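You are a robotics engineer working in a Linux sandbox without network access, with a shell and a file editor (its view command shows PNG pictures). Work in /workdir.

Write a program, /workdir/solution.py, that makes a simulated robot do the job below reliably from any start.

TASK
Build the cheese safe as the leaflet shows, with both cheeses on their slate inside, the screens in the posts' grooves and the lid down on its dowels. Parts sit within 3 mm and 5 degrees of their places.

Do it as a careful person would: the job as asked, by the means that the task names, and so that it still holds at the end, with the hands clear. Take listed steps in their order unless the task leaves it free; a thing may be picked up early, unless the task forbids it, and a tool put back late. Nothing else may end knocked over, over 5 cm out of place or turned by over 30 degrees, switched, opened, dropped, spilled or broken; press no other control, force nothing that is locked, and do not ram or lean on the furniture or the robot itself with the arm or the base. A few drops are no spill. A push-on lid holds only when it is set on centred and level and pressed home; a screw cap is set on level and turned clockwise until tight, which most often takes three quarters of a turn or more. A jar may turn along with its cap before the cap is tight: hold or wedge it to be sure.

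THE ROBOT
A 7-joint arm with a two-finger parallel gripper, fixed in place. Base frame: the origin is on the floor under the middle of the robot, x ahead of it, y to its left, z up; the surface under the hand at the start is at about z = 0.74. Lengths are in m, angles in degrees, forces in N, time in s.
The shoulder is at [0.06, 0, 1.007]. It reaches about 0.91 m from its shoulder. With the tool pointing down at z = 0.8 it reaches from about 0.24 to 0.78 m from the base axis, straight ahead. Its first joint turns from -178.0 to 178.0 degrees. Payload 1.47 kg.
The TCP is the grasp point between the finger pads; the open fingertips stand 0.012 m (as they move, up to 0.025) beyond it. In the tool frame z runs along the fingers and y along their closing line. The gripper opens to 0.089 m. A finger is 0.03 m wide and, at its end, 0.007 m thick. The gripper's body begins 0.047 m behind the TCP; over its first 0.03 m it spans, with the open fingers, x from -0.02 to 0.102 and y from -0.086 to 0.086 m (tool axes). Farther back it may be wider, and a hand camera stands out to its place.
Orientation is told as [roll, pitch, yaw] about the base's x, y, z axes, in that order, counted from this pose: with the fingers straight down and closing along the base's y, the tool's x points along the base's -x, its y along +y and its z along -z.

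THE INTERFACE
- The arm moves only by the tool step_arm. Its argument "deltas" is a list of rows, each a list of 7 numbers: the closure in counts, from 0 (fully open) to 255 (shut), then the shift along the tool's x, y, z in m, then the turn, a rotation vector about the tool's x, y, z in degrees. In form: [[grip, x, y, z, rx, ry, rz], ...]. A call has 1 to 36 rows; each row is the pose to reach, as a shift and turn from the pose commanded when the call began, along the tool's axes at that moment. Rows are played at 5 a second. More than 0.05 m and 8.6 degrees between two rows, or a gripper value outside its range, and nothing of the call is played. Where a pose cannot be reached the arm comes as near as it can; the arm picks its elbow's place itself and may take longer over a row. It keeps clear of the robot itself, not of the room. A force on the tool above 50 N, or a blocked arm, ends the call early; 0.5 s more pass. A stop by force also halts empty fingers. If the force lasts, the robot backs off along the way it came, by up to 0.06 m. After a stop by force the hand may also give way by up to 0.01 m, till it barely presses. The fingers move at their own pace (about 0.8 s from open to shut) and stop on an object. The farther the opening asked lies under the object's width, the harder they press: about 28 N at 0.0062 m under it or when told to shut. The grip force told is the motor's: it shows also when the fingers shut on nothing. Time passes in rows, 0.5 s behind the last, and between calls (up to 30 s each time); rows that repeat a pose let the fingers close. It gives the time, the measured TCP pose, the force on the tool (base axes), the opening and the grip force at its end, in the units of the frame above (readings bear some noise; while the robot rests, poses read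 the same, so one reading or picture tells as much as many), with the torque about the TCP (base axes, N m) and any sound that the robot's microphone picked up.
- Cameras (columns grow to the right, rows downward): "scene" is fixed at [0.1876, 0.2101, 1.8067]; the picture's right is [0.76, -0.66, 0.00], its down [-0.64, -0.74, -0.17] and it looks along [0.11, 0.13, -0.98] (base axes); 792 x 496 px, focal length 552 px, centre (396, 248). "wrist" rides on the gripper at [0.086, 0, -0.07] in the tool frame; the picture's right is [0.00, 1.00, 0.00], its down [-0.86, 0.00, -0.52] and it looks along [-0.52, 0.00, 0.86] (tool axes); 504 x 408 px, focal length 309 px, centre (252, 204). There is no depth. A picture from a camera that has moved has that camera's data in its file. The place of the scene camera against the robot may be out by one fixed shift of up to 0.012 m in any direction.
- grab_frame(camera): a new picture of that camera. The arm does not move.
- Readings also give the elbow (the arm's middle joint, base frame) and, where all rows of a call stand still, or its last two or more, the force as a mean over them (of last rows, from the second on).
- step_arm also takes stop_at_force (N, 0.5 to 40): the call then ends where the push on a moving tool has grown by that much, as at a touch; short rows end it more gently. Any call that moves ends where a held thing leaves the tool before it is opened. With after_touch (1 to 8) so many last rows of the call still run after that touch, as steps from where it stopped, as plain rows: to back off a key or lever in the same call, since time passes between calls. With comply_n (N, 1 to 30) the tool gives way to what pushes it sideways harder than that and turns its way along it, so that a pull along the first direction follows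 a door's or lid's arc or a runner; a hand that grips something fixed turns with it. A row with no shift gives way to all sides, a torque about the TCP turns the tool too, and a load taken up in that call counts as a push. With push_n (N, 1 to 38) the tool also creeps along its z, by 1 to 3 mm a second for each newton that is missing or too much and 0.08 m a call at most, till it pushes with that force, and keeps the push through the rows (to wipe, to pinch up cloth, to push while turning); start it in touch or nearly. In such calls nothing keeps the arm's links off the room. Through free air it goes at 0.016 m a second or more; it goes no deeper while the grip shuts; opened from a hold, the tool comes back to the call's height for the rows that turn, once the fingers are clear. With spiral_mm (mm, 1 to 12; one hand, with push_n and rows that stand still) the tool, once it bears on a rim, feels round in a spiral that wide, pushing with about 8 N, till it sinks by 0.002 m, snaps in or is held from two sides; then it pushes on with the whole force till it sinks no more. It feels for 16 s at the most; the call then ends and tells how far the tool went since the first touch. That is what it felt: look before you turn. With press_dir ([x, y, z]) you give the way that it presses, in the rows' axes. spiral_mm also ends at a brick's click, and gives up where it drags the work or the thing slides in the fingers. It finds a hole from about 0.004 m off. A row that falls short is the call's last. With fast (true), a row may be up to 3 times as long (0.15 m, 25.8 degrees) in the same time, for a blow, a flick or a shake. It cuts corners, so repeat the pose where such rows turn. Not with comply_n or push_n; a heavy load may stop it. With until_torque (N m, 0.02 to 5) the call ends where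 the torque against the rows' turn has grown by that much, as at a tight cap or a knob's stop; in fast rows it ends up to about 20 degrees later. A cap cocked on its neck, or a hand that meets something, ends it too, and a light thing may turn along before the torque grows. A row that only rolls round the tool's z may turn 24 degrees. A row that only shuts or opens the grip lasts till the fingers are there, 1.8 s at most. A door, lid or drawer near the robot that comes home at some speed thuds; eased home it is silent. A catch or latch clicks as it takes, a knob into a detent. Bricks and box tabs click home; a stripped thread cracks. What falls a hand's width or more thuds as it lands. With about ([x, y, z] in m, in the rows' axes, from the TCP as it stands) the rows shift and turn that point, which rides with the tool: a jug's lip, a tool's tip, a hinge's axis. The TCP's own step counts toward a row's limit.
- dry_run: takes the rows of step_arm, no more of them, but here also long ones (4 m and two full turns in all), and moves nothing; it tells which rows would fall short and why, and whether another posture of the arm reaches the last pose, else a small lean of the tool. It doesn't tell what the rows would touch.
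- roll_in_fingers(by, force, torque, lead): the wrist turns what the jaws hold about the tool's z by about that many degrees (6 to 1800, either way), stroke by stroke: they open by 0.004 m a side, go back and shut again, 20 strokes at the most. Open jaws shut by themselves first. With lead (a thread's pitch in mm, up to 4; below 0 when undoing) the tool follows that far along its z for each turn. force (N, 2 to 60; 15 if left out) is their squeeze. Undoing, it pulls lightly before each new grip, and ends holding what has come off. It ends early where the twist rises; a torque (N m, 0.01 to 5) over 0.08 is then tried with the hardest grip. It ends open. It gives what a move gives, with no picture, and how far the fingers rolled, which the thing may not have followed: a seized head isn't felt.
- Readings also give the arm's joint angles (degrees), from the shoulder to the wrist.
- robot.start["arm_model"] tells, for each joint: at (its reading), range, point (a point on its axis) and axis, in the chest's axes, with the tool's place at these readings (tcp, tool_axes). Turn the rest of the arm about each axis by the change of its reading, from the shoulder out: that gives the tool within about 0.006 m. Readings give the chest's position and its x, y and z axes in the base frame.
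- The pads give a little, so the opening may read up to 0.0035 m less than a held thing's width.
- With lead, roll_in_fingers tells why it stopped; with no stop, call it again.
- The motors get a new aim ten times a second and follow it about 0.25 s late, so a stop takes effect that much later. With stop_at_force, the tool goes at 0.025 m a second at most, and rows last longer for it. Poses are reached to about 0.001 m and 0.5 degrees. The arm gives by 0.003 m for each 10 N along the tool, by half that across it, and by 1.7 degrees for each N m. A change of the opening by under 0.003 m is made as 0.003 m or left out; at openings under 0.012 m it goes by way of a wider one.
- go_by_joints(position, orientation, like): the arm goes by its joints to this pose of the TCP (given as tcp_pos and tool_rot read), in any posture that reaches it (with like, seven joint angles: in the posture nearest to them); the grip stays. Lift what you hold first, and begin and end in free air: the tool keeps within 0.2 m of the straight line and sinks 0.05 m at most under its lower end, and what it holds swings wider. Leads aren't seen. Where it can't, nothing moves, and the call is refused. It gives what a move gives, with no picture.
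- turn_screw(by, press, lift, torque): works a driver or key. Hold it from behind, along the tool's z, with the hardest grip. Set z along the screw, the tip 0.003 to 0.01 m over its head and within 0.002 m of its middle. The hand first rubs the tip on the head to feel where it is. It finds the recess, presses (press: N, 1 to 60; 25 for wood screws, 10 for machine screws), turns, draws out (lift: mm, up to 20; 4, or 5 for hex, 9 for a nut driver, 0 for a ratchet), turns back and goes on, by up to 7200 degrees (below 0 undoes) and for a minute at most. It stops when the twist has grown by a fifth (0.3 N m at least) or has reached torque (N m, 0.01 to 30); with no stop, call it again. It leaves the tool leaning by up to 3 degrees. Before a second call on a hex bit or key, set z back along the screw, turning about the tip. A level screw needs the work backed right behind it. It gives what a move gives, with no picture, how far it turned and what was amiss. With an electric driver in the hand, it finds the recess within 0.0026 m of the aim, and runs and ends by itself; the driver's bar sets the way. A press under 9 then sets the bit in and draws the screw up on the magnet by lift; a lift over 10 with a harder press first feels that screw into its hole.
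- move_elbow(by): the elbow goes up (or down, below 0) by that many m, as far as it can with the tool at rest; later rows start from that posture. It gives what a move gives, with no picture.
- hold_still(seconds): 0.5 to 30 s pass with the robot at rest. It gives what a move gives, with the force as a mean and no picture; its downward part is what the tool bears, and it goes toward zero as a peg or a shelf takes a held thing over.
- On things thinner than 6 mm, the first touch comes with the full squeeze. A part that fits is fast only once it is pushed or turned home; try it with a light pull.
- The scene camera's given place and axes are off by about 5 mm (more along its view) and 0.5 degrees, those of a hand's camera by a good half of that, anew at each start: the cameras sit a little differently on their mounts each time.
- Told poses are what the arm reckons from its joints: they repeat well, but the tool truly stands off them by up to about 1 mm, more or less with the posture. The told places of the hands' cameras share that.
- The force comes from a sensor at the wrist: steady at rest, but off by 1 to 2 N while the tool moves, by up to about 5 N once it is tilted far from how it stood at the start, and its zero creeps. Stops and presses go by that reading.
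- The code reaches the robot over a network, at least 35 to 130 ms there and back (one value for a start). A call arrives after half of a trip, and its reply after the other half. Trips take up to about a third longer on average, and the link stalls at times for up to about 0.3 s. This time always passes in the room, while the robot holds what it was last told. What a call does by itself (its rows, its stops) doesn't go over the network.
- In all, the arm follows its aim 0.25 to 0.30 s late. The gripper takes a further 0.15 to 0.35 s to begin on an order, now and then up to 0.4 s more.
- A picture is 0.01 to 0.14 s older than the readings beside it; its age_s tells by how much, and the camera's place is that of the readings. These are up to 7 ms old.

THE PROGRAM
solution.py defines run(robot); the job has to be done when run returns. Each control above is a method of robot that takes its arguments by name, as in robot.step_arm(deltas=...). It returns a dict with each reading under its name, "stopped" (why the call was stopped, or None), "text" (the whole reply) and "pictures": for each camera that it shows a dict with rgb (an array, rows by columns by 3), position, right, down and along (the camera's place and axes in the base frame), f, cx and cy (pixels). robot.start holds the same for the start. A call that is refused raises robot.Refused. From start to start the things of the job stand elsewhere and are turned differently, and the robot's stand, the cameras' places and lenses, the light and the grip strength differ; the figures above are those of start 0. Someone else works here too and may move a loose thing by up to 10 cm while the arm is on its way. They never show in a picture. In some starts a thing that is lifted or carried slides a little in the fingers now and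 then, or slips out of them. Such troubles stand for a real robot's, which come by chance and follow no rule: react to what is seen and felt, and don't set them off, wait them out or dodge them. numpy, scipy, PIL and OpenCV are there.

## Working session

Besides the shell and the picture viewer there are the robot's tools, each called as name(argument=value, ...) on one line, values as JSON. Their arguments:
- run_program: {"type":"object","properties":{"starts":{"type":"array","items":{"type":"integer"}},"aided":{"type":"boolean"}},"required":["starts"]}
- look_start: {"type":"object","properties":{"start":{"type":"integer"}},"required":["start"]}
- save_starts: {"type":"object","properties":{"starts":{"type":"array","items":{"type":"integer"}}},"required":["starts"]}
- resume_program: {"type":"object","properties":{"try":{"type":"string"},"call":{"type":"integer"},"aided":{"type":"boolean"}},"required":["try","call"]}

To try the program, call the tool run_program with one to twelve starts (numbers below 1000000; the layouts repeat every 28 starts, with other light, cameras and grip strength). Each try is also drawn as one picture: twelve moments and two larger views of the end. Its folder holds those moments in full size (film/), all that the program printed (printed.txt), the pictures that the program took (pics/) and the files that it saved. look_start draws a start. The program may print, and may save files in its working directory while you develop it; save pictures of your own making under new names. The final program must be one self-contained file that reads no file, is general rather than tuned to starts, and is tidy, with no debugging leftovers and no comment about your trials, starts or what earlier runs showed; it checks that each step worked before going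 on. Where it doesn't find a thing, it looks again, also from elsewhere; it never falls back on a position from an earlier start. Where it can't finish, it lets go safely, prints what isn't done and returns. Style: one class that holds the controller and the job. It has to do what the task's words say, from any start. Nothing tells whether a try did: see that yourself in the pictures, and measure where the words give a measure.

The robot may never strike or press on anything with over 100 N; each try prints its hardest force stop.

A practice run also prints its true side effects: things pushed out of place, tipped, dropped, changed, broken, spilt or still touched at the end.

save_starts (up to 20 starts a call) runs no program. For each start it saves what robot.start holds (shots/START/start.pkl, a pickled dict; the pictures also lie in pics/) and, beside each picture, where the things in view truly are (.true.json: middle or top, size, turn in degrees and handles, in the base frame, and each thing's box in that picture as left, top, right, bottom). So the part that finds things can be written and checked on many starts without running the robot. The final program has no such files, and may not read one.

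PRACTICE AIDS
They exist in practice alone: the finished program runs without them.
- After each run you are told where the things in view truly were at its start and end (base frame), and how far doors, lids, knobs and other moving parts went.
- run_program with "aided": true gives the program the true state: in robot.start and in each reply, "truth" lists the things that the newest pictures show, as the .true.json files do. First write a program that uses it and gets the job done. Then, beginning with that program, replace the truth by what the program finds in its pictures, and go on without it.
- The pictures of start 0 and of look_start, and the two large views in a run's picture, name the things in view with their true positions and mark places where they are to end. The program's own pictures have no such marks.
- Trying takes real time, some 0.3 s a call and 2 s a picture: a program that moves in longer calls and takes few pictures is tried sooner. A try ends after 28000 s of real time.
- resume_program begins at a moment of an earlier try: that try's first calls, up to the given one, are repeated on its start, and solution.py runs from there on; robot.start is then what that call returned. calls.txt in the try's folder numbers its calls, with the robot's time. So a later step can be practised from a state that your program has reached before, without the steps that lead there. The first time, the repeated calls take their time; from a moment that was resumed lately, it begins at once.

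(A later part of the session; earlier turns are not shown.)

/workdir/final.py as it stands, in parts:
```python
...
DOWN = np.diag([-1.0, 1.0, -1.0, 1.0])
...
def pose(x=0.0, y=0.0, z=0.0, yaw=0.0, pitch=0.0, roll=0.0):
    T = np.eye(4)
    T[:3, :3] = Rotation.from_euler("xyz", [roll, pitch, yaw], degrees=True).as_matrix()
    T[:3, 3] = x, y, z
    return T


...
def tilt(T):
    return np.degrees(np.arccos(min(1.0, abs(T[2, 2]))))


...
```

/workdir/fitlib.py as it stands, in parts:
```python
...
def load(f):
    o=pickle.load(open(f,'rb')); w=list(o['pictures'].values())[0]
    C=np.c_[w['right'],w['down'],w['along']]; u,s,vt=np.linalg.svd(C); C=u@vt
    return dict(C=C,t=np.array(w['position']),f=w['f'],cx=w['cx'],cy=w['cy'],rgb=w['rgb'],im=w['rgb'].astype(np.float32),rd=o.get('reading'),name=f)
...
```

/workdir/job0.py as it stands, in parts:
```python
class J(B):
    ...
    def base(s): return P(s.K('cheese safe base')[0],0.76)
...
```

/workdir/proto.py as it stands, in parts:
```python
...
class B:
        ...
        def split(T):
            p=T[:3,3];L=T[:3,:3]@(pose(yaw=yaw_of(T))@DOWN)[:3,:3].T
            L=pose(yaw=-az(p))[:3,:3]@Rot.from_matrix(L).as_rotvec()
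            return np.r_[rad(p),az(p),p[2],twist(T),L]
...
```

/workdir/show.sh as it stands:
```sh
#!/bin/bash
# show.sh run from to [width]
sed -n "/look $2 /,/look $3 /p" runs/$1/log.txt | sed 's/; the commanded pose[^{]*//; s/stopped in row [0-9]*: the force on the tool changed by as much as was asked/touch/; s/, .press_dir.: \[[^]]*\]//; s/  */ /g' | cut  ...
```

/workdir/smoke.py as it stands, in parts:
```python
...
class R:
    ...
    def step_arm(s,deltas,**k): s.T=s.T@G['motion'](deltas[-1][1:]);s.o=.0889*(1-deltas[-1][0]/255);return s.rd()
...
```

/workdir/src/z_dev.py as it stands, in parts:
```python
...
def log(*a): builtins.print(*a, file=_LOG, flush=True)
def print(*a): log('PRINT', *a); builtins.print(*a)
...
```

```bash
cd /workdir && cat > acc.py <<'EOF'
import sys,glob,pickle,re,numpy as np
np.set_printoptions(precision=1,suppress=True,linewidth=200,formatter={'float':lambda x:f'{x:4.1f}'})
A=[]
for d in sys.argv[1:]:
    last={}
    for f in sorted(glob.glob(d+'/L*.pkl')):
        tr=pickle.load(open(f,'rb'))['truth']
        for n in {t['name'] for t in tr}:
            c=[t for t in tr if t['name']==n]
            if n!='grooved post' or len(c)==4: last[n]=c
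    if 'cheese safe base' not in last: continue
    b=last['cheese safe base'][0]; P=np.array([t['centre'] for t in last['grooved post']]+[b['centre']]*2)[:,:2].mean(0)
    a=np.radians(b['yaw']); R=np.array([[np.cos(a),np.sin(a)],[-np.sin(a),np.cos(a)]])
    o=[]
    for n,x in (('cheese slate',0),('round cheese',-38),('square cheese',38),('cheese safe lid',0)):
        o.append(R@(np.array(last[n][0]['centre'][:2])-P)*1000-(x,0))
    if np.abs(o[:3]).max()>10: continue
    L=open(d+'/log.txt').read()
    m=[[np.hypot(*map(float,x.split()[:2])) for x in re.findall(r'CHECK \d %s \w+ \[([^\]]*)\]'%n,L)] for n in ('round cheese','square cheese')]
    print(d[5:].ljust(12),*o[:3],'|',np.linalg.norm(o,axis=1).clip(0,9.9),'| seen',np.array(m[0][-3:]),np.array(m[1][-3:])); A.append(np.ravel(o[:3]))
print(np.mean(A,0),np.std(A,0))
EOF
python acc.py $(ls -dv runs/02[67]_* runs/03[678]_*); grep correction runs/038_*/log.txt | cut -c1-90
```

```text
027_start40  [-0.8  0.4] [ 0.6 -0.2] [-0.7 -0.8] | [ 0.8  0.6  1.1  0.2] | seen [ 0.7  0.5  0.7] [ 0.6  0.5  0.3]
027_start41  [ 0.1 -0.3] [-0.5  0.7] [-1.8  0.0] | [ 0.3  0.9  1.8  0.3] | seen [ 0.6  1.2  1.4] [ 1.4  1.8  1.6]
027_start42  [ 0.6  1.2] [-0.2  0.2] [-0.5  1.1] | [ 1.3  0.3  1.2  0.9] | seen [ 0.8  0.9  1.0] [ 0.6  0.9  1.5]
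027_start43  [ 0.1  0.2] [-0.5  0.4] [ 0.6  0.1] | [ 0.2  0.6  0.6  0.8] | seen [ 0.2  0.6  0.7] [ 1.6  1.1  0.9]
027_start45  [-0.0 -0.0] [-0.5 -0.7] [-0.4  0.3] | [ 0.0  0.9  0.5  0.0] | seen [ 0.4  0.7  0.9] [ 0.6  0.8  0.8]
027_start46  [-0.2  0.0] [-0.7 -0.2] [ 1.6  0.1] | [ 0.2  0.7  1.6  0.2] | seen [ 0.5  0.4  0.6] [ 1.7  1.4  1.5]
027_start47  [-0.1 -1.5] [ 0.9 -0.6] [-0.1 -0.4] | [ 1.5  1.1  0.5  1.2] | seen [ 1.0  0.7  0.5] [ 0.8  0.8  0.6]
027_start48  [ 0.8 -0.6] [ 1.0  0.4] [-0.4  0.4] | [ 1.0  1.1  0.5  1.0] | seen [ 1.1  1.0  1.1] [ 0.8  0.3  0.9]
027_start49  [ 0.3 -0.1] [-0.0 -0.2] [-0.3  0.3] | [ 0.3  0.2  0.4  0.3] | seen [ 0.5  0.9  0.9] [ 0.5  0.8  1.0]
027_start50  [-0.4  0.1] [-0.8 -1.3] [-0.5 -0.7] | [ 0.4  1.5  0.9  0.4] | seen [ 0.4  0.9  1.0] [ 0.1  0.4  0.3]
027_start51  [-0.2 -0.2] [ 1.0  0.3] [-0.7 -0.1] | [ 0.3  1.0  0.7  1.1] | seen [ 0.9  0.6  0.8] [ 0.7  0.4  0.4]
027_start52  [ 0.9 -0.6] [ 2.2 -0.9] [-0.5 -0.3] | [ 1.1  2.4  0.6  1.1] | seen [ 0.8  1.7  2.2] [ 1.1  1.3  1.2]
036_start53  [ 0.8  0.2] [-0.2 -0.2] [ 0.9 -0.5] | [ 0.8  0.2  1.0  9.9] | seen [ 0.1  0.7] [ 2.1  1.5  1.6]
036_start54  [ 0.4 -0.8] [ 1.4  0.2] [ 0.1 -1.0] | [ 0.9  1.4  1.0  0.9] | seen [ 1.0  1.0  0.9] [ 0.0  0.4  0.7]
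037_start53  [ 0.0  0.0] [-1.0 -0.7] [ 1.0 -0.3] | [ 0.0  1.2  1.1  1.0] | seen [ 0.4  1.0  1.3] [ 1.4  0.7  0.6]
038_start55  [ 1.2  0.6] [-0.4  1.5] [-0.2  0.6] | [ 1.3  1.5  0.6  1.3] | seen [ 0.7  1.3  1.5] [ 0.3  0.4  0.4]
038_start56  [-0.2 -0.1] [ 0.1 -0.2] [-0.1 -0.9] | [ 0.2  0.2  0.9  1.3] | seen [ 0.4  0.2  0.3] [ 0.6  1.2  1.3]
038_start57  [-1.2  0.2] [-0.4  1.0] [ 0.5  1.1] | [ 1.2  1.1  1.2  0.8] | seen [ 0.1  0.7  0.8] [ 1.2  1.2  1.1]
038_start58  [ 0.6 -1.1] [-1.1 -1.1] [ 0.1 -0.6] | [ 1.3  1.6  0.7  0.5] | seen [ 0.4  1.3  1.2] [ 0.5  0.7  1.0]
038_start59  [-0.5  0.9] [ 1.8  0.9] [ 2.3  1.5] | [ 1.0  2.0  2.8  9.9] | seen [ 1.2  1.7  1.9] [ 1.4  2.5  2.6]
038_start60  [ 0.5  0.5] [-0.4  0.2] [ 1.0 -0.5] | [ 0.7  0.4  1.2  0.4] | seen [ 0.5  0.8  1.1] [ 1.1  0.9  0.6]
038_start61  [-0.3  1.0] [-0.3  0.7] [ 0.7 -0.7] | [ 1.1  0.7  0.9  1.1] | seen [ 0.2  0.4  0.4] [ 0.5  0.5  0.9]
038_start62  [-0.8  0.2] [-1.3  0.5] [ 1.0  0.4] | [ 0.8  1.4  1.1  0.2] | seen [ 0.8  1.1  1.2] [ 0.9  0.5  0.6]
038_start63  [-0.8  0.6] [ 0.1  0.8] [-1.8 -0.7] | [ 1.0  0.8  1.9  0.5] | seen [ 0.5  0.5  0.3] [ 1.0  1.4  1.3]
038_start64  [-0.3  0.1] [-0.4  0.2] [ 1.7  0.2] | [ 0.4  0.4  1.7  0.4] | seen [ 0.2  0.5  0.6] [ 1.6  1.5  1.8]
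038_start65  [ 0.7  0.6] [-0.2  1.1] [ 0.8  0.5] | [ 0.9  1.1  0.9  0.7] | seen [ 0.8  0.9  0.9] [ 0.8  1.0  0.9]
038_start66  [ 0.7 -0.5] [ 0.1 -0.2] [ 0.3  1.2] | [ 0.8  0.2  1.2  0.2] | seen [ 0.4  0.6  0.5] [ 1.4  1.2  1.2]
[ 0.1  0.0  0.0  0.1  0.2  0.0] [ 0.6  0.6  0.9  0.7  0.9  0.7]
runs/038_start55/log.txt:  correction [ 1.8 -3.1  6.9  0.1 -0.1 -0.2] base yaw 35.1 label 
runs/038_start56/log.txt:  correction [-0.  -2.9 -3.9 -0.  -0.1 -0.4] base yaw 158.5 label
runs/038_start57/log.txt:  correction [ 2.   0.3 -5.1 -0.2 -0.   0.1] base yaw -124.9 labe
runs/038_start58/log.txt:  correction [ 2.9  1.   1.4 -0.1  0.  -0.1] base yaw -138.6 labe
runs/038_start59/log.txt:  correction [ 2.1 -4.2  0.1 -0.3  0.1 -0.1] base yaw -107.7 labe
runs/038_start60/log.txt:  correction [ 4.  -2.6 -3.4  0.1  0.1  0.2] base yaw 145.1 label
runs/038_start61/log.txt:  correction [-1.1 -1.9 -2.4  0.1  0.   0. ] base yaw -89.5 label
runs/038_start62/log.txt:  correction [-0.   1.9 -1.3 -0.3 -0.2  0.2] base yaw -154.8 labe
runs/038_start63/log.txt:  correction [ 3.3  0.1 -5.6 -0.2  0.2 -0.2] base yaw 4.7 label [
runs/038_start64/log.txt:  correction [-1.8 -0.4 -5.  -0.  -0.3  0. ] base yaw -93.0 label
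runs/038_start65/log.txt:  correction [-1.1  3.1 -8.   0.1  0.  -0.1] base yaw -59.5 label
runs/038_start66/log.txt:  correction [ 3.7 -0.4  4.   0.   0.   0.1] base yaw 127.5 label
```

```bash
cd /workdir && cat > acc2.py <<'EOF'
import sys,glob,pickle,re,numpy as np
from final import *
np.set_printoptions(precision=1,suppress=True,linewidth=200,formatter={'float':lambda x:f'{x:4.1f}'})
for n,h in (('round cheese',.0155),('square cheese',.0126),('slate',.0355)):
  A=[]; tn='cheese slate' if n=='slate' else n
  for d in sys.argv[1:]:
    Ls=[pickle.load(open(f,'rb')) for f in sorted(glob.glob(d+'/L*.pkl'))]
    k=max(i for i,l in enumerate(Ls) if l['held']==n); l=Ls[k]
    r=l['reading']; ro,pi,ya=r['tool_rot']; tool=pose(*r['tcp_pos'],ya,pi,ro)@DOWN
    def tr(l,name): 
        c=[t['centre'] for t in l['truth'] if t['name']==name]; return np.array(c)
    lb=next(x for x in Ls[k:] if len(tr(x,'grooved post'))==4 and len(tr(x,'cheese safe base')) and len(tr(x,tn)))
    B=np.vstack([tr(lb,'grooved post')]+[tr(lb,'cheese safe base')]*2).mean(0)
    est=dict(Ls[k+1]['things']); base=est['base']
    R=tool[:2,:2].T*1000
    if not len(tr(l,tn)): continue
    seat=base@pose({'round cheese':-.038,'square cheese':.038,'slate':0}[n])
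    held=re.findall(r'HELD %s \w+ \[([^\]]*)\] tilt ([\d.]+)'%n,open(d+'/log.txt').read())[-1]
    row=[R@(base[:2,3]-B[:2]), R@(tr(l,tn)[0,:2]-tool[:2,3]), R@(tool[:2,3]-seat[:2,3]), R@(tr(lb,tn)[0,:2]-tr(l,tn)[0,:2])]
    A.append(np.ravel(row+[sum(row)]))
    if norm(sum(row))>1.7: print(d[5:].ljust(12),*row,sum(row),round(tilt(tool)),held)
  A=np.array(A); print(n,len(A),'base err, true-in-hand, tool-seat, drift, total\n',A.mean(0),'\n',A.std(0),'\n held err', (A[:,2:4]+A[:,4:6]).mean(0),(A[:,2:4]+A[:,4:6]).std(0),'tool on seat would give', (A[:,8:]-A[:,4:6]).mean(0),(A[:,8:]-A[:,4:6]).std(0))
EOF
python acc2.py $(ls -dv runs/02[67]_* runs/03[678]_*)
```

```text
Traceback (most recent call last):
  File "/workdir/acc2.py", line 8, in <module>
    k=max(i for i,l in enumerate(Ls) if l['held']==n); l=Ls[k]
ValueError: max() iterable argument is empty
```

```bash
cd /workdir && python acc2.py $(ls -dv runs/027_* runs/03[678]_*)
```

```text
027_start52  [-0.7  0.4] [ 2.2  0.4] [ 0.6  0.7] [ 0.0  0.0] [ 2.1  1.5] 1 ('  0.4  -0.6 -26.4', '0.4')
038_start58  [ 0.9 -0.0] [ 0.7 -0.3] [ 0.1 -0.4] [ 0.0  0.0] [ 1.7 -0.7] 0 (' -0.1   0.1 -26.4', '0.4')
round cheese 27 base err, true-in-hand, tool-seat, drift, total
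 [ 0.1  0.1  0.5 -0.1  0.1 -0.1  0.0  0.0  0.6 -0.1] 
 [ 0.7  0.5  0.8  0.4  0.5  0.5  0.0  0.0  0.6  0.6] 
 held err [ 0.6 -0.2] [ 0.9  0.6] tool on seat would give [ 0.5  0.0] [ 0.5  0.5]
038_start59  [ 1.3  0.3] [-3.6 -0.1] [ 0.7  0.9] [ 0.0  0.0] [-1.6  1.1] 1 (' -0.4  -0.6 -25.1', '1.2')
038_start63  [-0.5 -1.0] [-0.6  0.9] [-0.5 -0.7] [ 0.0  0.0] [-1.6 -0.9] 0 (' -0.7   0.1 -25.2', '0.1')
square cheese 27 base err, true-in-hand, tool-seat, drift, total
 [ 0.1  0.1  0.2 -0.0 -0.7 -0.0  0.0  0.0 -0.4 -0.0] 
 [ 0.7  0.5  1.4  0.5  1.1  0.5  0.0  0.0  0.6  0.6] 
 held err [-0.5 -0.1] [ 0.7  0.6] tool on seat would give [ 0.3  0.0] [ 1.2  0.5]
slate 27 base err, true-in-hand, tool-seat, drift, total
 [ 0.2 -0.1 -0.4 -0.0  0.4  0.0  0.0  0.0  0.2 -0.0] 
 [ 0.7  0.5  0.8  0.5  0.5  0.4  0.0  0.0  0.6  0.6] 
 held err [-0.1  0.0] [ 0.7  0.6] tool on seat would give [-0.2 -0.1] [ 0.7  0.5]
```

```bash
cd /workdir && for d in $(ls -dv runs/*); do [ -f $d/log.txt ] || continue; grep -q "PRACTICE DROP" $d/log.txt && h=H || h=; awk -v d="${d#runs/}$h" '/^==/{p=$2" "$3} /^  look/{n=$2; t=$5} /^  grip/{if($2<0.044&&$5>1)g=1} /  stop.*left the tool/{s=$0; sub(/.*stopped in /,"",s); sub(/: the held[^{]*/," ",s); sub(/ F \[[^]]*\]/,"",s); gsub(/  */," ",s); sub(/call.*/,"",s); sub(/.stop_at_force.: /,"",s); print d,p,"L"n,t,s}' $d/log.txt; done | cut -c1-135 | grep -v "H " | tail -50
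```

```text
014_start1 square cheese L36 t=213.3 row 20 {} short [-0.7 -0.9 25.1 -0.1 -0.1 0.1] open 0.04 t 221.0 
014_start2 slate t L25 t=155.0 row 5 {} short [ 12.3 -232.6 -48.6 0.2 0.1 94. ] open 0.0 t 160.0 
015_start7 post t L16 t=105.2 row 10 {} short [-286.3 263.9 121.5 -0. -0.1 110.4] open 0.0 t 114.8 
015_start8 post t L19 t=103.8 row 9 {} short [170.8 318.9 121.5 0.1 -0. 5.8] open 0.0 t 113.6 
015_start10 post t L20 t=133.7 row 11 {} short [-82.1 352. 122.8 0.1 -0. 6. ] open 0.0 t 144.7 
016_start7 round cheese L40 t=225.6 row 8 {} short [ 284.3 -232.1 74.1 0.3 -0.2 59.2] open 0.0416 t 230.6 
016_start9 slate t L34 t=195.7 row 6 {} short [ -38.2 -260.8 -9. -0. -0.3 -22.2] open 0.0 t 201.1 
016_start10 round cheese L38 t=229.8 row 15 {} short [110.9 2.2 74. 0.1 0. -30.8] open 0.0416 t 236.6 
018_start11 square cheese L48 t=263.5 row 17 {} short [ -29.7 -151.4 74.1 0. -0.1 8.6] open 0.0399 t 270.1 
027_start40 long screen L68 t=445.0 row 6 {} short [-254.4 -19.2 -34.2 -0.3 -4.2 103.5] open 0.0 t 455.3 
032_start14  L2 t=350.5 row 2 {} short [ 1. -0.3 -0.8 -0.2 0.2 0.4] open 0.0 t 351.5 
033_start14  L4 t=357.7 row 4 {} short [ 2.1 0. -11.7 -0.1 0.2 0.3] open 0.0 t 365.1 
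038_start58 lid t L81 t=489.1 row 4 {} short [-299.1 -98.4 -238.5 4.7 -0. -10.7] open 0.0 t 493.9 
038_start58 lid t L87 t=534.1 row 4 {} short [-297.7 -109.5 -232.5 4.2 -0.1 -9.3] open 0.0 t 538.8 
038_start59 round cheese L48 t=295.0 row 2 {15} short [ 0. 0.3 0.4 -0.2 -0.1 -0.1] open 0.0432 t 298.3 
038_start65 long screen L76 t=457.5 row 7 {} short [ 0.3 0.6 -4.5 0.2 0. 0. ] open 0.0 t 463.4 
```

```bash
cd /workdir && (./show.sh 038_start60 48 49; ./show.sh 038_start61 73 79;  ./show.sh 038_start65 76 81) | grep -v "match base\|elbow\|STATE"
```

```text
 look 48 call 150 t=295.4 z=0.803 r=0.535 tw=80 tilt=0 J3=18 open=0.0432 gf=1.6
 match round cheese q=0.88 moved [ 0.1 -0.5 0.1 -0.1 0.1 -0. ] | vs truth [-0.6 0.4 0.4] yaw -41.8 tilt 0
 match round cheese q=0.88 moved [ 0.1 -0.5 4.1 -0.1 0.1 -0. ] | vs truth [-0.6 0.4 0.4] yaw -41.8 tilt 0
 HELD round cheese True [ -0.7 0.1 -25.4] tilt 0.1 foot z 0.0379 T [-0.02, 0.02, 0.0]
 stop touch{'stop_at_force': 3} short [-0.5 0.6 6.8 -0. 0.1 0.1] F [0.0, 0.5, -0.8] open 0.0432 t 298.2 call 152
PRINT round cheese: it slipped out; trying again
 let go; in base [-38.5 -0.6 25.3]
 grip 0.0580 -> 0.058 0.2 F [0.0, 0.3, -0.4]
 look 49 call 156 t=305.6 z=1.111 r=0.489 tw=1 tilt=28 J3=13 open=0.058 gf=0.0
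 look 73 call 248 t=457.0 z=0.919 r=0.775 tw=-87 tilt=17 J3=18 open=0.022 gf=0.1
 match screen rack q=0.91 moved [-0.4 5.2 0.2 0. 0. 0.2] | vs truth [ 0.4 -0.5 0.2] yaw 0.0 tilt 0
 match long screen q=0.82 moved [-0.1 -0.1 0.1 -0.1 -0. 0. ] | vs truth [ 0.7 0.1 -0.3] yaw 0.1 tilt 0
 >> bring_nearer long screen
 grip 0.0000 -> 0.0076 27.7 F [-0.9, -1.9, 1.5]
 grip 0.0130 -> 0.0128 0.1 F [-0.3, 0.0, -0.1]
 grip 0.0000 -> 0.0 22.6 F [-0.9, 0.4, 16.4]
PRINT long screen: the fingers didn't get it; trying again
 let go; in base [-210.7 -204.8 28. ]
 grip 0.0220 -> 0.022 0.1 F [0.0, -0.2, 3.0]
 look 74 call 264 t=486.0 z=1.110 r=0.571 tw=-0 tilt=28 J3=8 open=0.022 gf=0.0
 >> find long screen
 look 75 call 266 t=489.7 z=1.110 r=0.601 tw=0 tilt=28 J3=22 open=0.0888 gf=0.1
 look 76 call 269 t=494.9 z=0.980 r=0.622 tw=-94 tilt=0 J3=28 open=0.0888 gf=0.2
 look 77 call 273 t=503.6 z=0.980 r=0.622 tw=94 tilt=0 J3=-24 open=0.0888 gf=0.1
 match long screen q=0.16 moved [-7. -0.1 0. 0.1 -0. 0.1] | vs truth [35.7 95.6 -0.3] yaw -0.1 tilt 0
 match long screen q=0.37 moved [-6.1 0.1 -0. 0.1 -0. -0. ] | vs truth [-129.6 3.5 -0.4] yaw 0.4 tilt 0
 match long screen q=0.35 moved [-1.5 2.8 0. 0. 0. -0.1] | vs truth [119.3 -67.6 -8.4] yaw -15.1 tilt 0
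 match long screen q=0.89 moved [ 3.6 -4.1 -15.5 -0.2 0.2 179.2] | vs truth [ 1.2 -0.2 0.1] yaw 0.1 tilt 0
 match long screen q=0.89 moved [-0. 0. -0.1 0. 0. -0. ] | vs truth [ 1.2 -0.2 0. ] yaw 0.1 tilt 0
 discover long screen True ([0.274, 0.64, 0.748], 158, 0, '| vs truth [ 1.2 -0.2 0. ] yaw 0.1 tilt 0')
 grasp at [ 0. 0. 102.] tilt 0 skew 0 lean 0 effort 0.27 seat 0.05 stretch 0.606
 look 78 call 276 t=511.4 z=0.920 r=0.675 tw=94 tilt=0 J3=-19 open=0.0216 gf=0.0
 match long screen q=0.91 moved [-0.1 -0.1 0.2 -0. 0. -0.1] | vs truth [ 1.3 -0.1 0.2] yaw -0.0 tilt 0
 grip 0.0000 -> 0.0056 27.1 F [-0.4, -0.3, 0.3]
 look 79 call 284 t=526.2 z=1.015 r=0.566 tw=-40 tilt=0 J3=-11 open=0.0056 gf=26.4
 look 76 call 253 t=457.5 z=0.920 r=0.754 tw=-65 tilt=12 J3=24 open=0.0221 gf=0.1
 match screen rack q=0.90 moved [ 0.3 -0.1 -0.5 0. 0. 0.2] | vs truth [-0.2 0.5 -0.5] yaw 0.6 tilt 0
 match long screen q=0.68 moved [ 0.7 -0.1 -0.3 -0.1 0. 0.1] | vs truth [-0.4 0.4 -0.6] yaw 0.7 tilt 0
 >> bring_nearer long screen
 grip 0.0000 -> 0.0069 27.6 F [-0.4, -0.8, 0.7]
 stop stopped in row 7: the held thing left the tool{} short [ 0.3 0.6 -4.5 0.2 0. 0. ] F [0.3, -0.6, 0.2] open 0.0 t 463.4 call 257
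PRINT long screen: the arm was stopped (stopped in row 7: the held thing left the tool
 let go; in base [-307.5 144.8 36. ]
 grip 0.0220 -> 0.0221 0.0 F [0.5, -0.4, 0.1]
 look 77 call 262 t=471.6 z=1.109 r=0.446 tw=0 tilt=28 J3=18 open=0.0221 gf=0.0
 >> find long screen
 look 78 call 264 t=475.0 z=1.110 r=0.600 tw=0 tilt=28 J3=35 open=0.0888 gf=0.1
 look 79 call 267 t=480.0 z=0.980 r=0.622 tw=-94 tilt=0 J3=42 open=0.0888 gf=0.2
 look 80 call 271 t=488.3 z=0.980 r=0.622 tw=94 tilt=0 J3=-3 open=0.0888 gf=0.0
 match long screen q=0.91 moved [ 2.3 1.5 0. -0.2 0. 0.5] | vs truth [-1.1 -0.1 -0.3] yaw -0.2 tilt 0
 discover long screen True ([0.299, 0.716, 0.748], -42, 0, '| vs truth [-1.1 -0.1 -0.3] yaw -0.2 tilt 0')
 grasp at [ 0. 0. 102.] tilt 0 skew 0 lean 0 effort 22.51 seat 0.12 stretch 0.686
 look 81 call 273 t=492.4 z=0.920 r=0.755 tw=114 tilt=13 J3=-3 open=0.0215 gf=0.1
```

```bash
cd /workdir && ./show.sh 038_start58 79 96 | grep -v "match base\|elbow\|STATE\|CHECK 3\|match post\|screen\|cheese\|slate" | grep -v "match lid q=0.[0-5]"; grep -h "grip 0.04[02]2" runs/027_*/log.txt runs/03[678]_*/log.txt | awk '{a[$2]=a[$2]" "$4"/"$5} END{for(k in a)print k,a[k]}'; grep -h "open=0.043" runs/027_*/log.txt runs/03[678]_*/log.txt | awk '{printf "%s ", substr($NF,4)}'; echo; for d in runs/027_* runs/03[678]_*; do grep -A1 "^== lid" $d/log.txt | grep grasp | awk '{printf "%s/%s ", $(NF-6), $NF}'; done
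```

```text
 look 79 call 265 t=475.0 z=0.980 r=0.507 tw=92 tilt=0 J3=-36 open=0.0888 gf=0.0
== lid t 475.0 call 265
 grasp at [ 0. 0. 49.] tilt 24 skew 0 lean 24 effort 0.09 seat 0.11 stretch 0.629
 unwind [ 68. 8. -36. 107. 5.] -> [ 23. 3. -6. 101. 1.]
 look 80 call 269 t=485.0 z=0.858 r=0.793 tw=18 tilt=24 J3=-1 open=0.0595 gf=0.2
 match lid q=0.98 moved [ 0.3 1. -0.1 0. 0. 0. ] | vs truth [ 0.7 -0.5 -0.5] yaw -0.2 tilt 0
 look 81 call 272 t=489.1 z=0.789 r=0.794 tw=18 tilt=24 J3=-2 open=0.0595 gf=0.0
 match lid q=0.96 moved [ 0.4 0. -1.2 0. 0. -0. ] | vs truth [ 0.4 -0.7 -1.6] yaw -0.2 tilt 0
 grip 0.0000 -> 0.0295 27.7 F [-0.7, 0.1, -0.6]
 stop stopped in row 4: the held thing left the tool{} short [-299.1 -98.4 -238.5 4.7 -0. -10.7] F [-0.1, 0.0, -0.3] open 0.0 t 493.9 call 275
PRINT lid: the arm was stopped (stopped in row 4: the held thing left the tool
 let go; in base [-212. 319.4 94.9]
 grip 0.0600 -> 0.0595 0.1 F [-0.4, 0.4, -0.3]
 look 82 call 279 t=501.5 z=1.110 r=0.474 tw=0 tilt=28 J3=6 open=0.0595 gf=0.1
 NOT confirmed base [0.53]
 discover base True ([0.447, 0.339, 0.74], -139, 0, '| vs truth [0.5 0.9 0. ] yaw 0.5 tilt 0')
 >> find lid
 look 83 call 281 t=508.8 z=1.111 r=0.600 tw=0 tilt=28 J3=-3 open=0.0888 gf=0.0
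 look 84 call 283 t=513.1 z=0.980 r=0.622 tw=-94 tilt=0 J3=7 open=0.0888 gf=0.0
 look 85 call 286 t=520.6 z=0.980 r=0.622 tw=94 tilt=0 J3=-29 open=0.0888 gf=0.0
 match lid q=0.94 moved [ 0.2 1. -1.8 0. 0. 1.5] | vs truth [ 0.8 0.5 -2.1] yaw 0.3 tilt 0
 discover lid True ([0.817, 0.24, 0.738], -149, 0, '| vs truth [ 0.8 0.5 -2.1] yaw 0.3 tilt 0')
 grasp at [ 0. 0. 49.] tilt 24 skew 0 lean 24 effort 0.09 seat 0.11 stretch 0.628
 look 86 call 290 t=529.9 z=0.857 r=0.794 tw=16 tilt=24 J3=-0 open=0.0595 gf=0.2
 match lid q=0.99 moved [ 0.8 0.6 1.3 0. 0. -0. ] | vs truth [ 0.4 -0.4 -0.9] yaw 0.3 tilt 0
 look 87 call 293 t=534.1 z=0.787 r=0.793 tw=16 tilt=24 J3=-1 open=0.0595 gf=0.0
 match lid q=0.97 moved [-0. 0.1 1.1 0. 0. -0. ] | vs truth [ 0.2 -0.5 -1. ] yaw 0.3 tilt 0
 grip 0.0000 -> 0.0295 28.2 F [-0.3, 0.7, -1.0]
 stop stopped in row 4: the held thing left the tool{} short [-297.7 -109.5 -232.5 4.2 -0.1 -9.3] F [0.1, 0.1, -0.5] open 0.0 t 538.8 call 296
PRINT lid: the arm was stopped (stopped in row 4: the held thing left the tool
 let go; in base [-210.4 320. 100.6]
 grip 0.0600 -> 0.06 0.1 F [0.0, 0.4, -0.7]
 look 88 call 300 t=546.4 z=1.110 r=0.474 tw=0 tilt=28 J3=8 open=0.06 gf=0.1
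 NOT confirmed base [0.53]
 discover base True ([0.447, 0.339, 0.74], -139, 0, '| vs truth [0.5 0.5 0. ] yaw 0.5 tilt 0')
 >> find lid
 look 89 call 302 t=553.7 z=1.110 r=0.600 tw=-0 tilt=28 J3=-2 open=0.0888 gf=0.0
 look 90 call 304 t=557.9 z=0.980 r=0.622 tw=-94 tilt=0 J3=9 open=0.0888 gf=0.0
 look 91 call 307 t=565.4 z=0.980 r=0.622 tw=93 tilt=0 J3=-26 open=0.0888 gf=0.1
 match lid q=0.94 moved [-0. 2.2 -1.6 0. 0. 3.9] | vs truth [ 0.6 0.6 -1.9] yaw -0.4 tilt 0
 discover lid True ([0.818, 0.239, 0.738], -146, 0, '| vs truth [ 0.6 0.6 -1.9] yaw -0.4 tilt 0')
 grasp at [ 0. 0. 49.] tilt 24 skew 0 lean 24 effort 0.09 seat 0.11 stretch 0.628
 look 92 call 311 t=574.6 z=0.857 r=0.795 tw=14 tilt=24 J3=0 open=0.06 gf=0.0
 match lid q=0.98 moved [ 1.1 0.3 1. 0. 0. -0. ] | vs truth [-0.2 -0.3 -0.9] yaw -0.4 tilt 0
 look 93 call 314 t=578.7 z=0.787 r=0.793 tw=14 tilt=24 J3=-0 open=0.06 gf=0.0
 match lid q=0.96 moved [-0.3 0.3 0.9 0. 0. -0. ] | vs truth [-0. -0.4 -1. ] yaw -0.4 tilt 0
 grip 0.0000 -> 0.0295 27.5 F [-0.8, 0.1, -0.6]
 look 94 call 319 t=588.1 z=0.979 r=0.515 tw=30 tilt=24 J3=13 open=0.0295 gf=27.5
 match lid q=0.96 moved [-0.1 0.4 0.3 0.2 -0.1 0.2] | vs truth [ 0.5 -0.2 -1.2] yaw 0.4 tilt 1
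 match lid q=0.96 moved [-0.1 0.4 4.3 0.2 -0.1 0.2] | vs truth [ 0.5 -0.2 -1.2] yaw 0.4 tilt 1
 HELD lid True [ 19.1 0.4 -44.4] tilt 23.9 foot z 0.1902 T [-0.08, 0.0, -0.04]
 look 95 call 322 t=591.6 z=0.940 r=0.513 tw=30 tilt=24 J3=14 open=0.0295 gf=27.5
 match lid q=0.96 moved [-0.2 0.1 0.3 -0.1 0.1 0. ] | vs truth [ 0.7 -0.2 -0.9] yaw 0.4 tilt 0
 match lid q=0.96 moved [-0.2 0.1 4.3 -0.1 0.1 0. ] | vs truth [ 0.7 -0.2 -0.9] yaw 0.4 tilt 0
 HELD lid True [ 18.7 0.4 -44.2] tilt 23.9 foot z 0.1515 T [-0.04, -0.05, -0.02]
 look 96 call 324 t=593.1 z=0.940 r=0.514 tw=30 tilt=24 J3=14 open=0.0295 gf=27.7
0.0402  0.042/2.9 0.0416/4.1 0.0416/4.3 0.0421/3.2 0.0421/3.3 0.042/4.6 0.0414/3.6 0.0421/4.8 0.0419/4.1 0.042/2.9 0.0422/3.7 0.042/6.0 0.042/3.9 0.0415/6.4 0.042/3.9 0.0416/6.7 0.0422/3.1 0.0419/4.3 0.042/4.5 0.0419/4.8 0.0416/5.0 0.042/3.0 0.0419/4.9 0.0416/4.6 0.042/3.1 0.0419/4.4 0.0416/4.2
0.0422  0.0435/3.7 0.0436/3.4 0.0432/3.2 0.044/4.6 0.0436/3.9 0.0432/3.0 0.0437/3.8 0.0432/2.3 0.0436/3.8 0.0437/3.0 0.0437/4.3 0.0432/1.8 0.0436/4.0 0.0437/5.1 0.0436/4.2 0.044/3.6 0.0435/2.3 0.0432/3.0 0.0432/3.5 0.0432/10.4 0.0432/1.5 0.0432/2.7 0.0436/3.1 0.0432/2.6 0.043/2.3 0.0437/3.4 0.0432/20.2 0.0432/1.5
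4.0 3.3 3.4 3.6 3.3 3.2 3.5 3.6 3.2 2.8 2.7 2.4 3.3 3.4 1.8 2.4 2.1 3.3 3.6 3.8 3.5 3.9 3.3 1.6 1.8 3.7 3.7 5.3 5.5 3.4 3.8 2.6 2.8 3.0 3.2 2.7 2.5 2.3 2.2 1.8 1.6 2.5 2.8 3.1 2.7 2.3 2.3 2.5 3.0 2.3 2.4 3.1 3.5 3.5 2.4 1.6 1.4 
0/0.486 0/0.546 0/0.555 8/0.620 0/0.617 0/0.551 0/0.566 0/0.469 8/0.631 0/0.566 0/0.507 0/0.565 0/0.574 0/0.569 0/0.568 0/0.519 0/0.502 24/0.629 0/0.514 0/0.627 0/0.578 0/0.556 0/0.495 0/0.495 0/0.512 
```

```bash
cd /workdir && grep -B4 -A5 "grip 0.0422 -> 0.0432 20.2" runs/027_*/log.txt runs/03[678]_*/log.txt | sed 's/  */ /g; s/log.txt//' | cut -c1-170; echo; grep -h "grip 0.04[0-3][0-9] ->" runs/0*/log.txt | awk '$5>7{printf "%s>%s/%s ",$2,$4,$5}'; echo; grep -h "grip 0.04[02]2 ->" runs/0*/log.txt | wc -l; python - <<'EOF'
import pickle
print([t for t in pickle.load(open('/workdir/runs/038_start59/L047.pkl','rb'))['truth'] if 'round' in t['name']])
EOF
```

```text
runs/038_start65/- look 48 call 147 t=282.0 z=0.836 r=0.391 tw=42 tilt=0 J3=12 open=0.0578 gf=0.1
runs/038_start65/- match round cheese q=0.91 moved [-0.3 -0.2 0.2 0. 0. -0.1] | vs truth [-0.1 0.6 0.7] yaw 23.0 tilt 0
runs/038_start65/- look 49 call 150 t=285.9 z=0.766 r=0.391 tw=42 tilt=0 J3=10 open=0.0578 gf=0.1
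runs/038_start65/- match round cheese q=0.92 moved [ 0.3 -0.3 -0.1 0. 0. -0. ] | vs truth [-0.4 1. 0.4] yaw 22.9 tilt 0
runs/038_start65/: grip 0.0422 -> 0.0432 20.2 F [-0.2, 0.1, 0.5]
runs/038_start65/- look 50 call 155 t=297.6 z=0.876 r=0.504 tw=-62 tilt=0 J3=36 open=0.0432 gf=3.5
runs/038_start65/- match round cheese q=0.86 moved [-0.5 0.4 -0.6 0.2 0.2 0. ] | vs truth [-0.6 -0.4 0.2] yaw 19.4 tilt 0
runs/038_start65/- match round cheese q=0.86 moved [-0.4 0.3 3.3 0.2 0.2 0. ] | vs truth [-0.6 -0.5 0.1] yaw 19.4 tilt 0
runs/038_start65/- HELD round cheese True [ -0.4 -0.4 -26.8] tilt 0.4 foot z 0.1097 T [-0.01, 0.01, 0.0]
runs/038_start65/- look 51 call 158 t=301.9 z=0.804 r=0.503 tw=-62 tilt=0 J3=34 open=0.0432 gf=2.4

0.0402>0.0416/10.6 0.0402>0.0414/7.4 0.0402>0.0416/7.7 0.0402>0.0416/7.5 0.0422>0.0433/10.9 0.0422>0.0432/10.4 0.0422>0.0432/20.2 
206
[{'name': 'round cheese', 'centre': [0.184, 0.304, 0.755], 'size': [0.044, 0.044, 0.031], 'yaw': 130.0, 'tilt': 0, 'foot_top_z': [0.74, 0.771]}]
```

```bash
cd /workdir && sed -n 148,152p runs/038_start65/calls.txt && cat > solution.py <<'EOF'
def run(robot):
    c = lambda w: int(round(255*(1-w/.0889)))
    def g(w, n=1):
        r = robot.step_arm(deltas=[[c(w),0,0,0,0,0,0]]*n); return f"{r['opening']}/{r['gripper_force']}"
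    for k in range(4): print('direct', g(.0422), g(.0422), g(.058), 'staged', g(.047), g(.0422), g(.0422), g(.058))
    for w in (.0415, .041, .040, .038, 0): print(w, g(w), g(w, 10), g(.058))
    print('after', g(.0422), g(.0422), g(.058))
    r = robot.step_arm(deltas=[[c(.058),0,0,-.03*k,0,0,0] for k in (1,2,3)])
    print([t for t in r['truth'] if 'round' in t['name']])
EOF
```

```text
148 283.1 s step_arm
149 285.9 s step_arm
150 285.9 s grab_frame
151 288.5 s step_arm
152 289.8 s step_arm
```

resume_program(try="038_start65", call=150, aided=true)

```text
start 65: the program ran to its end; ended at 350 s after 47 calls; force stops 0; side effects: none; picture: runs/039_start65/film.png
truly, at the start (base frame, m): cheese safe base middle [0.345, 0.394, 0.75], turned -60.0 degrees; grooved post middle [0.025, 0.624, 0.818], turned -42.0 degrees; grooved post middle [0.068, 0.585, 0.818], turned -42.0 degrees; grooved post middle [0.111, 0.546, 0.818], turned -42.0 degrees; grooved post middle [0.154, 0.507, 0.818], turned -42.0 degrees; short screen middle [0.216, 0.627, 0.805], turned -43.0 degrees; short screen middle [0.243, 0.657, 0.805], turned -43.0 degrees; long screen middle [0.27, 0.686, 0.805], turned -43.0 degrees; long screen middle [0.297, 0.715, 0.805], turned -43.0 degrees; cheese slate middle [0.421, 0.141, 0.775], turned 98.0 degrees; round cheese middle [0.451, -0.014, 0.755], turned -127.0 degrees; square cheese middle [0.534, 0.011, 0.753], turned -65.0 degrees; cheese safe lid middle [0.585, 0.224, 0.762], turned -54.0 degrees; post holder middle [0.089, 0.565, 0.75], turned -42.0 degrees
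truly, at the end (base frame, m): cheese safe base middle [0.345, 0.394, 0.75], turned -60.0 degrees; grooved post middle [0.332, 0.288, 0.818], turned -60.0 degrees; grooved post middle [0.246, 0.435, 0.818], turned -149.0 degrees; grooved post middle [0.444, 0.353, 0.818], turned -150.0 degrees; grooved post middle [0.358, 0.5, 0.818], turned -150.0 degrees; short screen middle [0.216, 0.627, 0.805], turned -43.0 degrees; short screen middle [0.243, 0.657, 0.805], turned -43.0 degrees; long screen middle [0.27, 0.686, 0.805], turned -43.0 degrees; long screen middle [0.297, 0.715, 0.805], turned -43.0 degrees; cheese slate middle [0.346, 0.394, 0.795], turned 120.0 degrees; round cheese middle [0.452, -0.013, 0.755], turned -126.0 degrees; square cheese middle [0.534, 0.011, 0.753], turned -65.0 degrees; cheese safe lid middle [0.585, 0.224, 0.762], turned -54.0 degrees
direct 0.0432/20.4 0.0436/3.7 0.0581/0.0 staged 0.0472/0.1 0.0436/3.5 0.0436/2.7 0.0581/0.0
direct 0.0436/2.4 0.0436/3.1 0.0584/0.1 staged 0.0472/0.1 0.0436/3.1 0.0436/2.9 0.0584/0.0
direct 0.0436/2.9 0.0436/3.2 0.0584/0.0 staged 0.0472/0.1 0.0436/2.2 0.0436/2.2 0.0584/0.1
direct 0.0436/2.9 0.0436/3.1 0.0584/0.0 staged 0.0472/0.0 0.0436/2.4 0.0436/2.8 0.0584/0.0
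0.0415 0.0432/5.4 0.0432/5.3 0.0581/0.0
0.041 0.0432/5.2 0.0432/5.3 0.0581/0.0
0.04 0.0432/8.0 0.0432/7.4 0.0578/0.0
0.038 0.0432/12.9 0.0432/12.9 0.0584/0.0
0 0.0429/27.6 0.0429/26.9 0.0578/0.0
after 0.0436/3.3 0.0432/7.1 0.0578/0.0
[{'name': 'round cheese', 'centre': [0.452, -0.013, 0.755], 'size': [0.044, 0.044, 0.031], 'yaw': -126.0, 'tilt': 0, 'foot_top_z': [0.74, 0.771]}]
```

```bash
cd /workdir && cat > solution.py <<'EOF'
def run(robot):
    c = lambda w: int(round(255*(1-w/.0889)))
    def g(w, n=1):
        r = robot.step_arm(deltas=[[c(w),0,0,0,0,0,0]]*n); return f"{r['opening']}/{r['gripper_force']}"
    print('staged', g(.0452), g(.0418), g(.0418), g(.0418), g(.058))
    print('staged', g(.0452), g(.0418), g(.0418), g(.0418), g(.058))
EOF
```

```text
(no output)
```

resume_program(try="038_start65", call=150)

```text
start 65: the program ran to its end; ended at 296 s after 10 calls; force stops 0; side effects: none; picture: runs/040_start65/film.png
truly, at the start (base frame, m): cheese safe base middle [0.345, 0.394, 0.75], turned -60.0 degrees; grooved post middle [0.025, 0.624, 0.818], turned -42.0 degrees; grooved post middle [0.068, 0.585, 0.818], turned -42.0 degrees; grooved post middle [0.111, 0.546, 0.818], turned -42.0 degrees; grooved post middle [0.154, 0.507, 0.818], turned -42.0 degrees; short screen middle [0.216, 0.627, 0.805], turned -43.0 degrees; short screen middle [0.243, 0.657, 0.805], turned -43.0 degrees; long screen middle [0.27, 0.686, 0.805], turned -43.0 degrees; long screen middle [0.297, 0.715, 0.805], turned -43.0 degrees; cheese slate middle [0.421, 0.141, 0.775], turned 98.0 degrees; round cheese middle [0.451, -0.014, 0.755], turned -127.0 degrees; square cheese middle [0.534, 0.011, 0.753], turned -65.0 degrees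; cheese safe lid middle [0.585, 0.224, 0.762], turned -54.0 degrees; post holder middle [0.089, 0.565, 0.75], turned -42.0 degrees
truly, at the end (base frame, m): cheese safe base middle [0.345, 0.394, 0.75], turned -60.0 degrees; grooved post middle [0.332, 0.288, 0.818], turned -60.0 degrees; grooved post middle [0.246, 0.435, 0.818], turned -149.0 degrees; grooved post middle [0.444, 0.353, 0.818], turned -150.0 degrees; grooved post middle [0.358, 0.5, 0.818], turned -150.0 degrees; short screen middle [0.216, 0.627, 0.805], turned -43.0 degrees; short screen middle [0.243, 0.657, 0.805], turned -43.0 degrees; long screen middle [0.27, 0.686, 0.805], turned -43.0 degrees; long screen middle [0.297, 0.715, 0.805], turned -43.0 degrees; cheese slate middle [0.346, 0.394, 0.795], turned 120.0 degrees; round cheese middle [0.452, -0.013, 0.755], turned -127.0 degrees; square cheese middle [0.534, 0.011, 0.753], turned -65.0 degrees; cheese safe lid middle [0.585, 0.224, 0.762], turned -54.0 degrees
staged 0.0455/0.0 0.0436/4.0 0.0436/4.3 0.0436/3.8 0.0581/0.0
staged 0.0452/0.1 0.0436/3.0 0.0436/3.0 0.0436/2.6 0.0584/0.0
```

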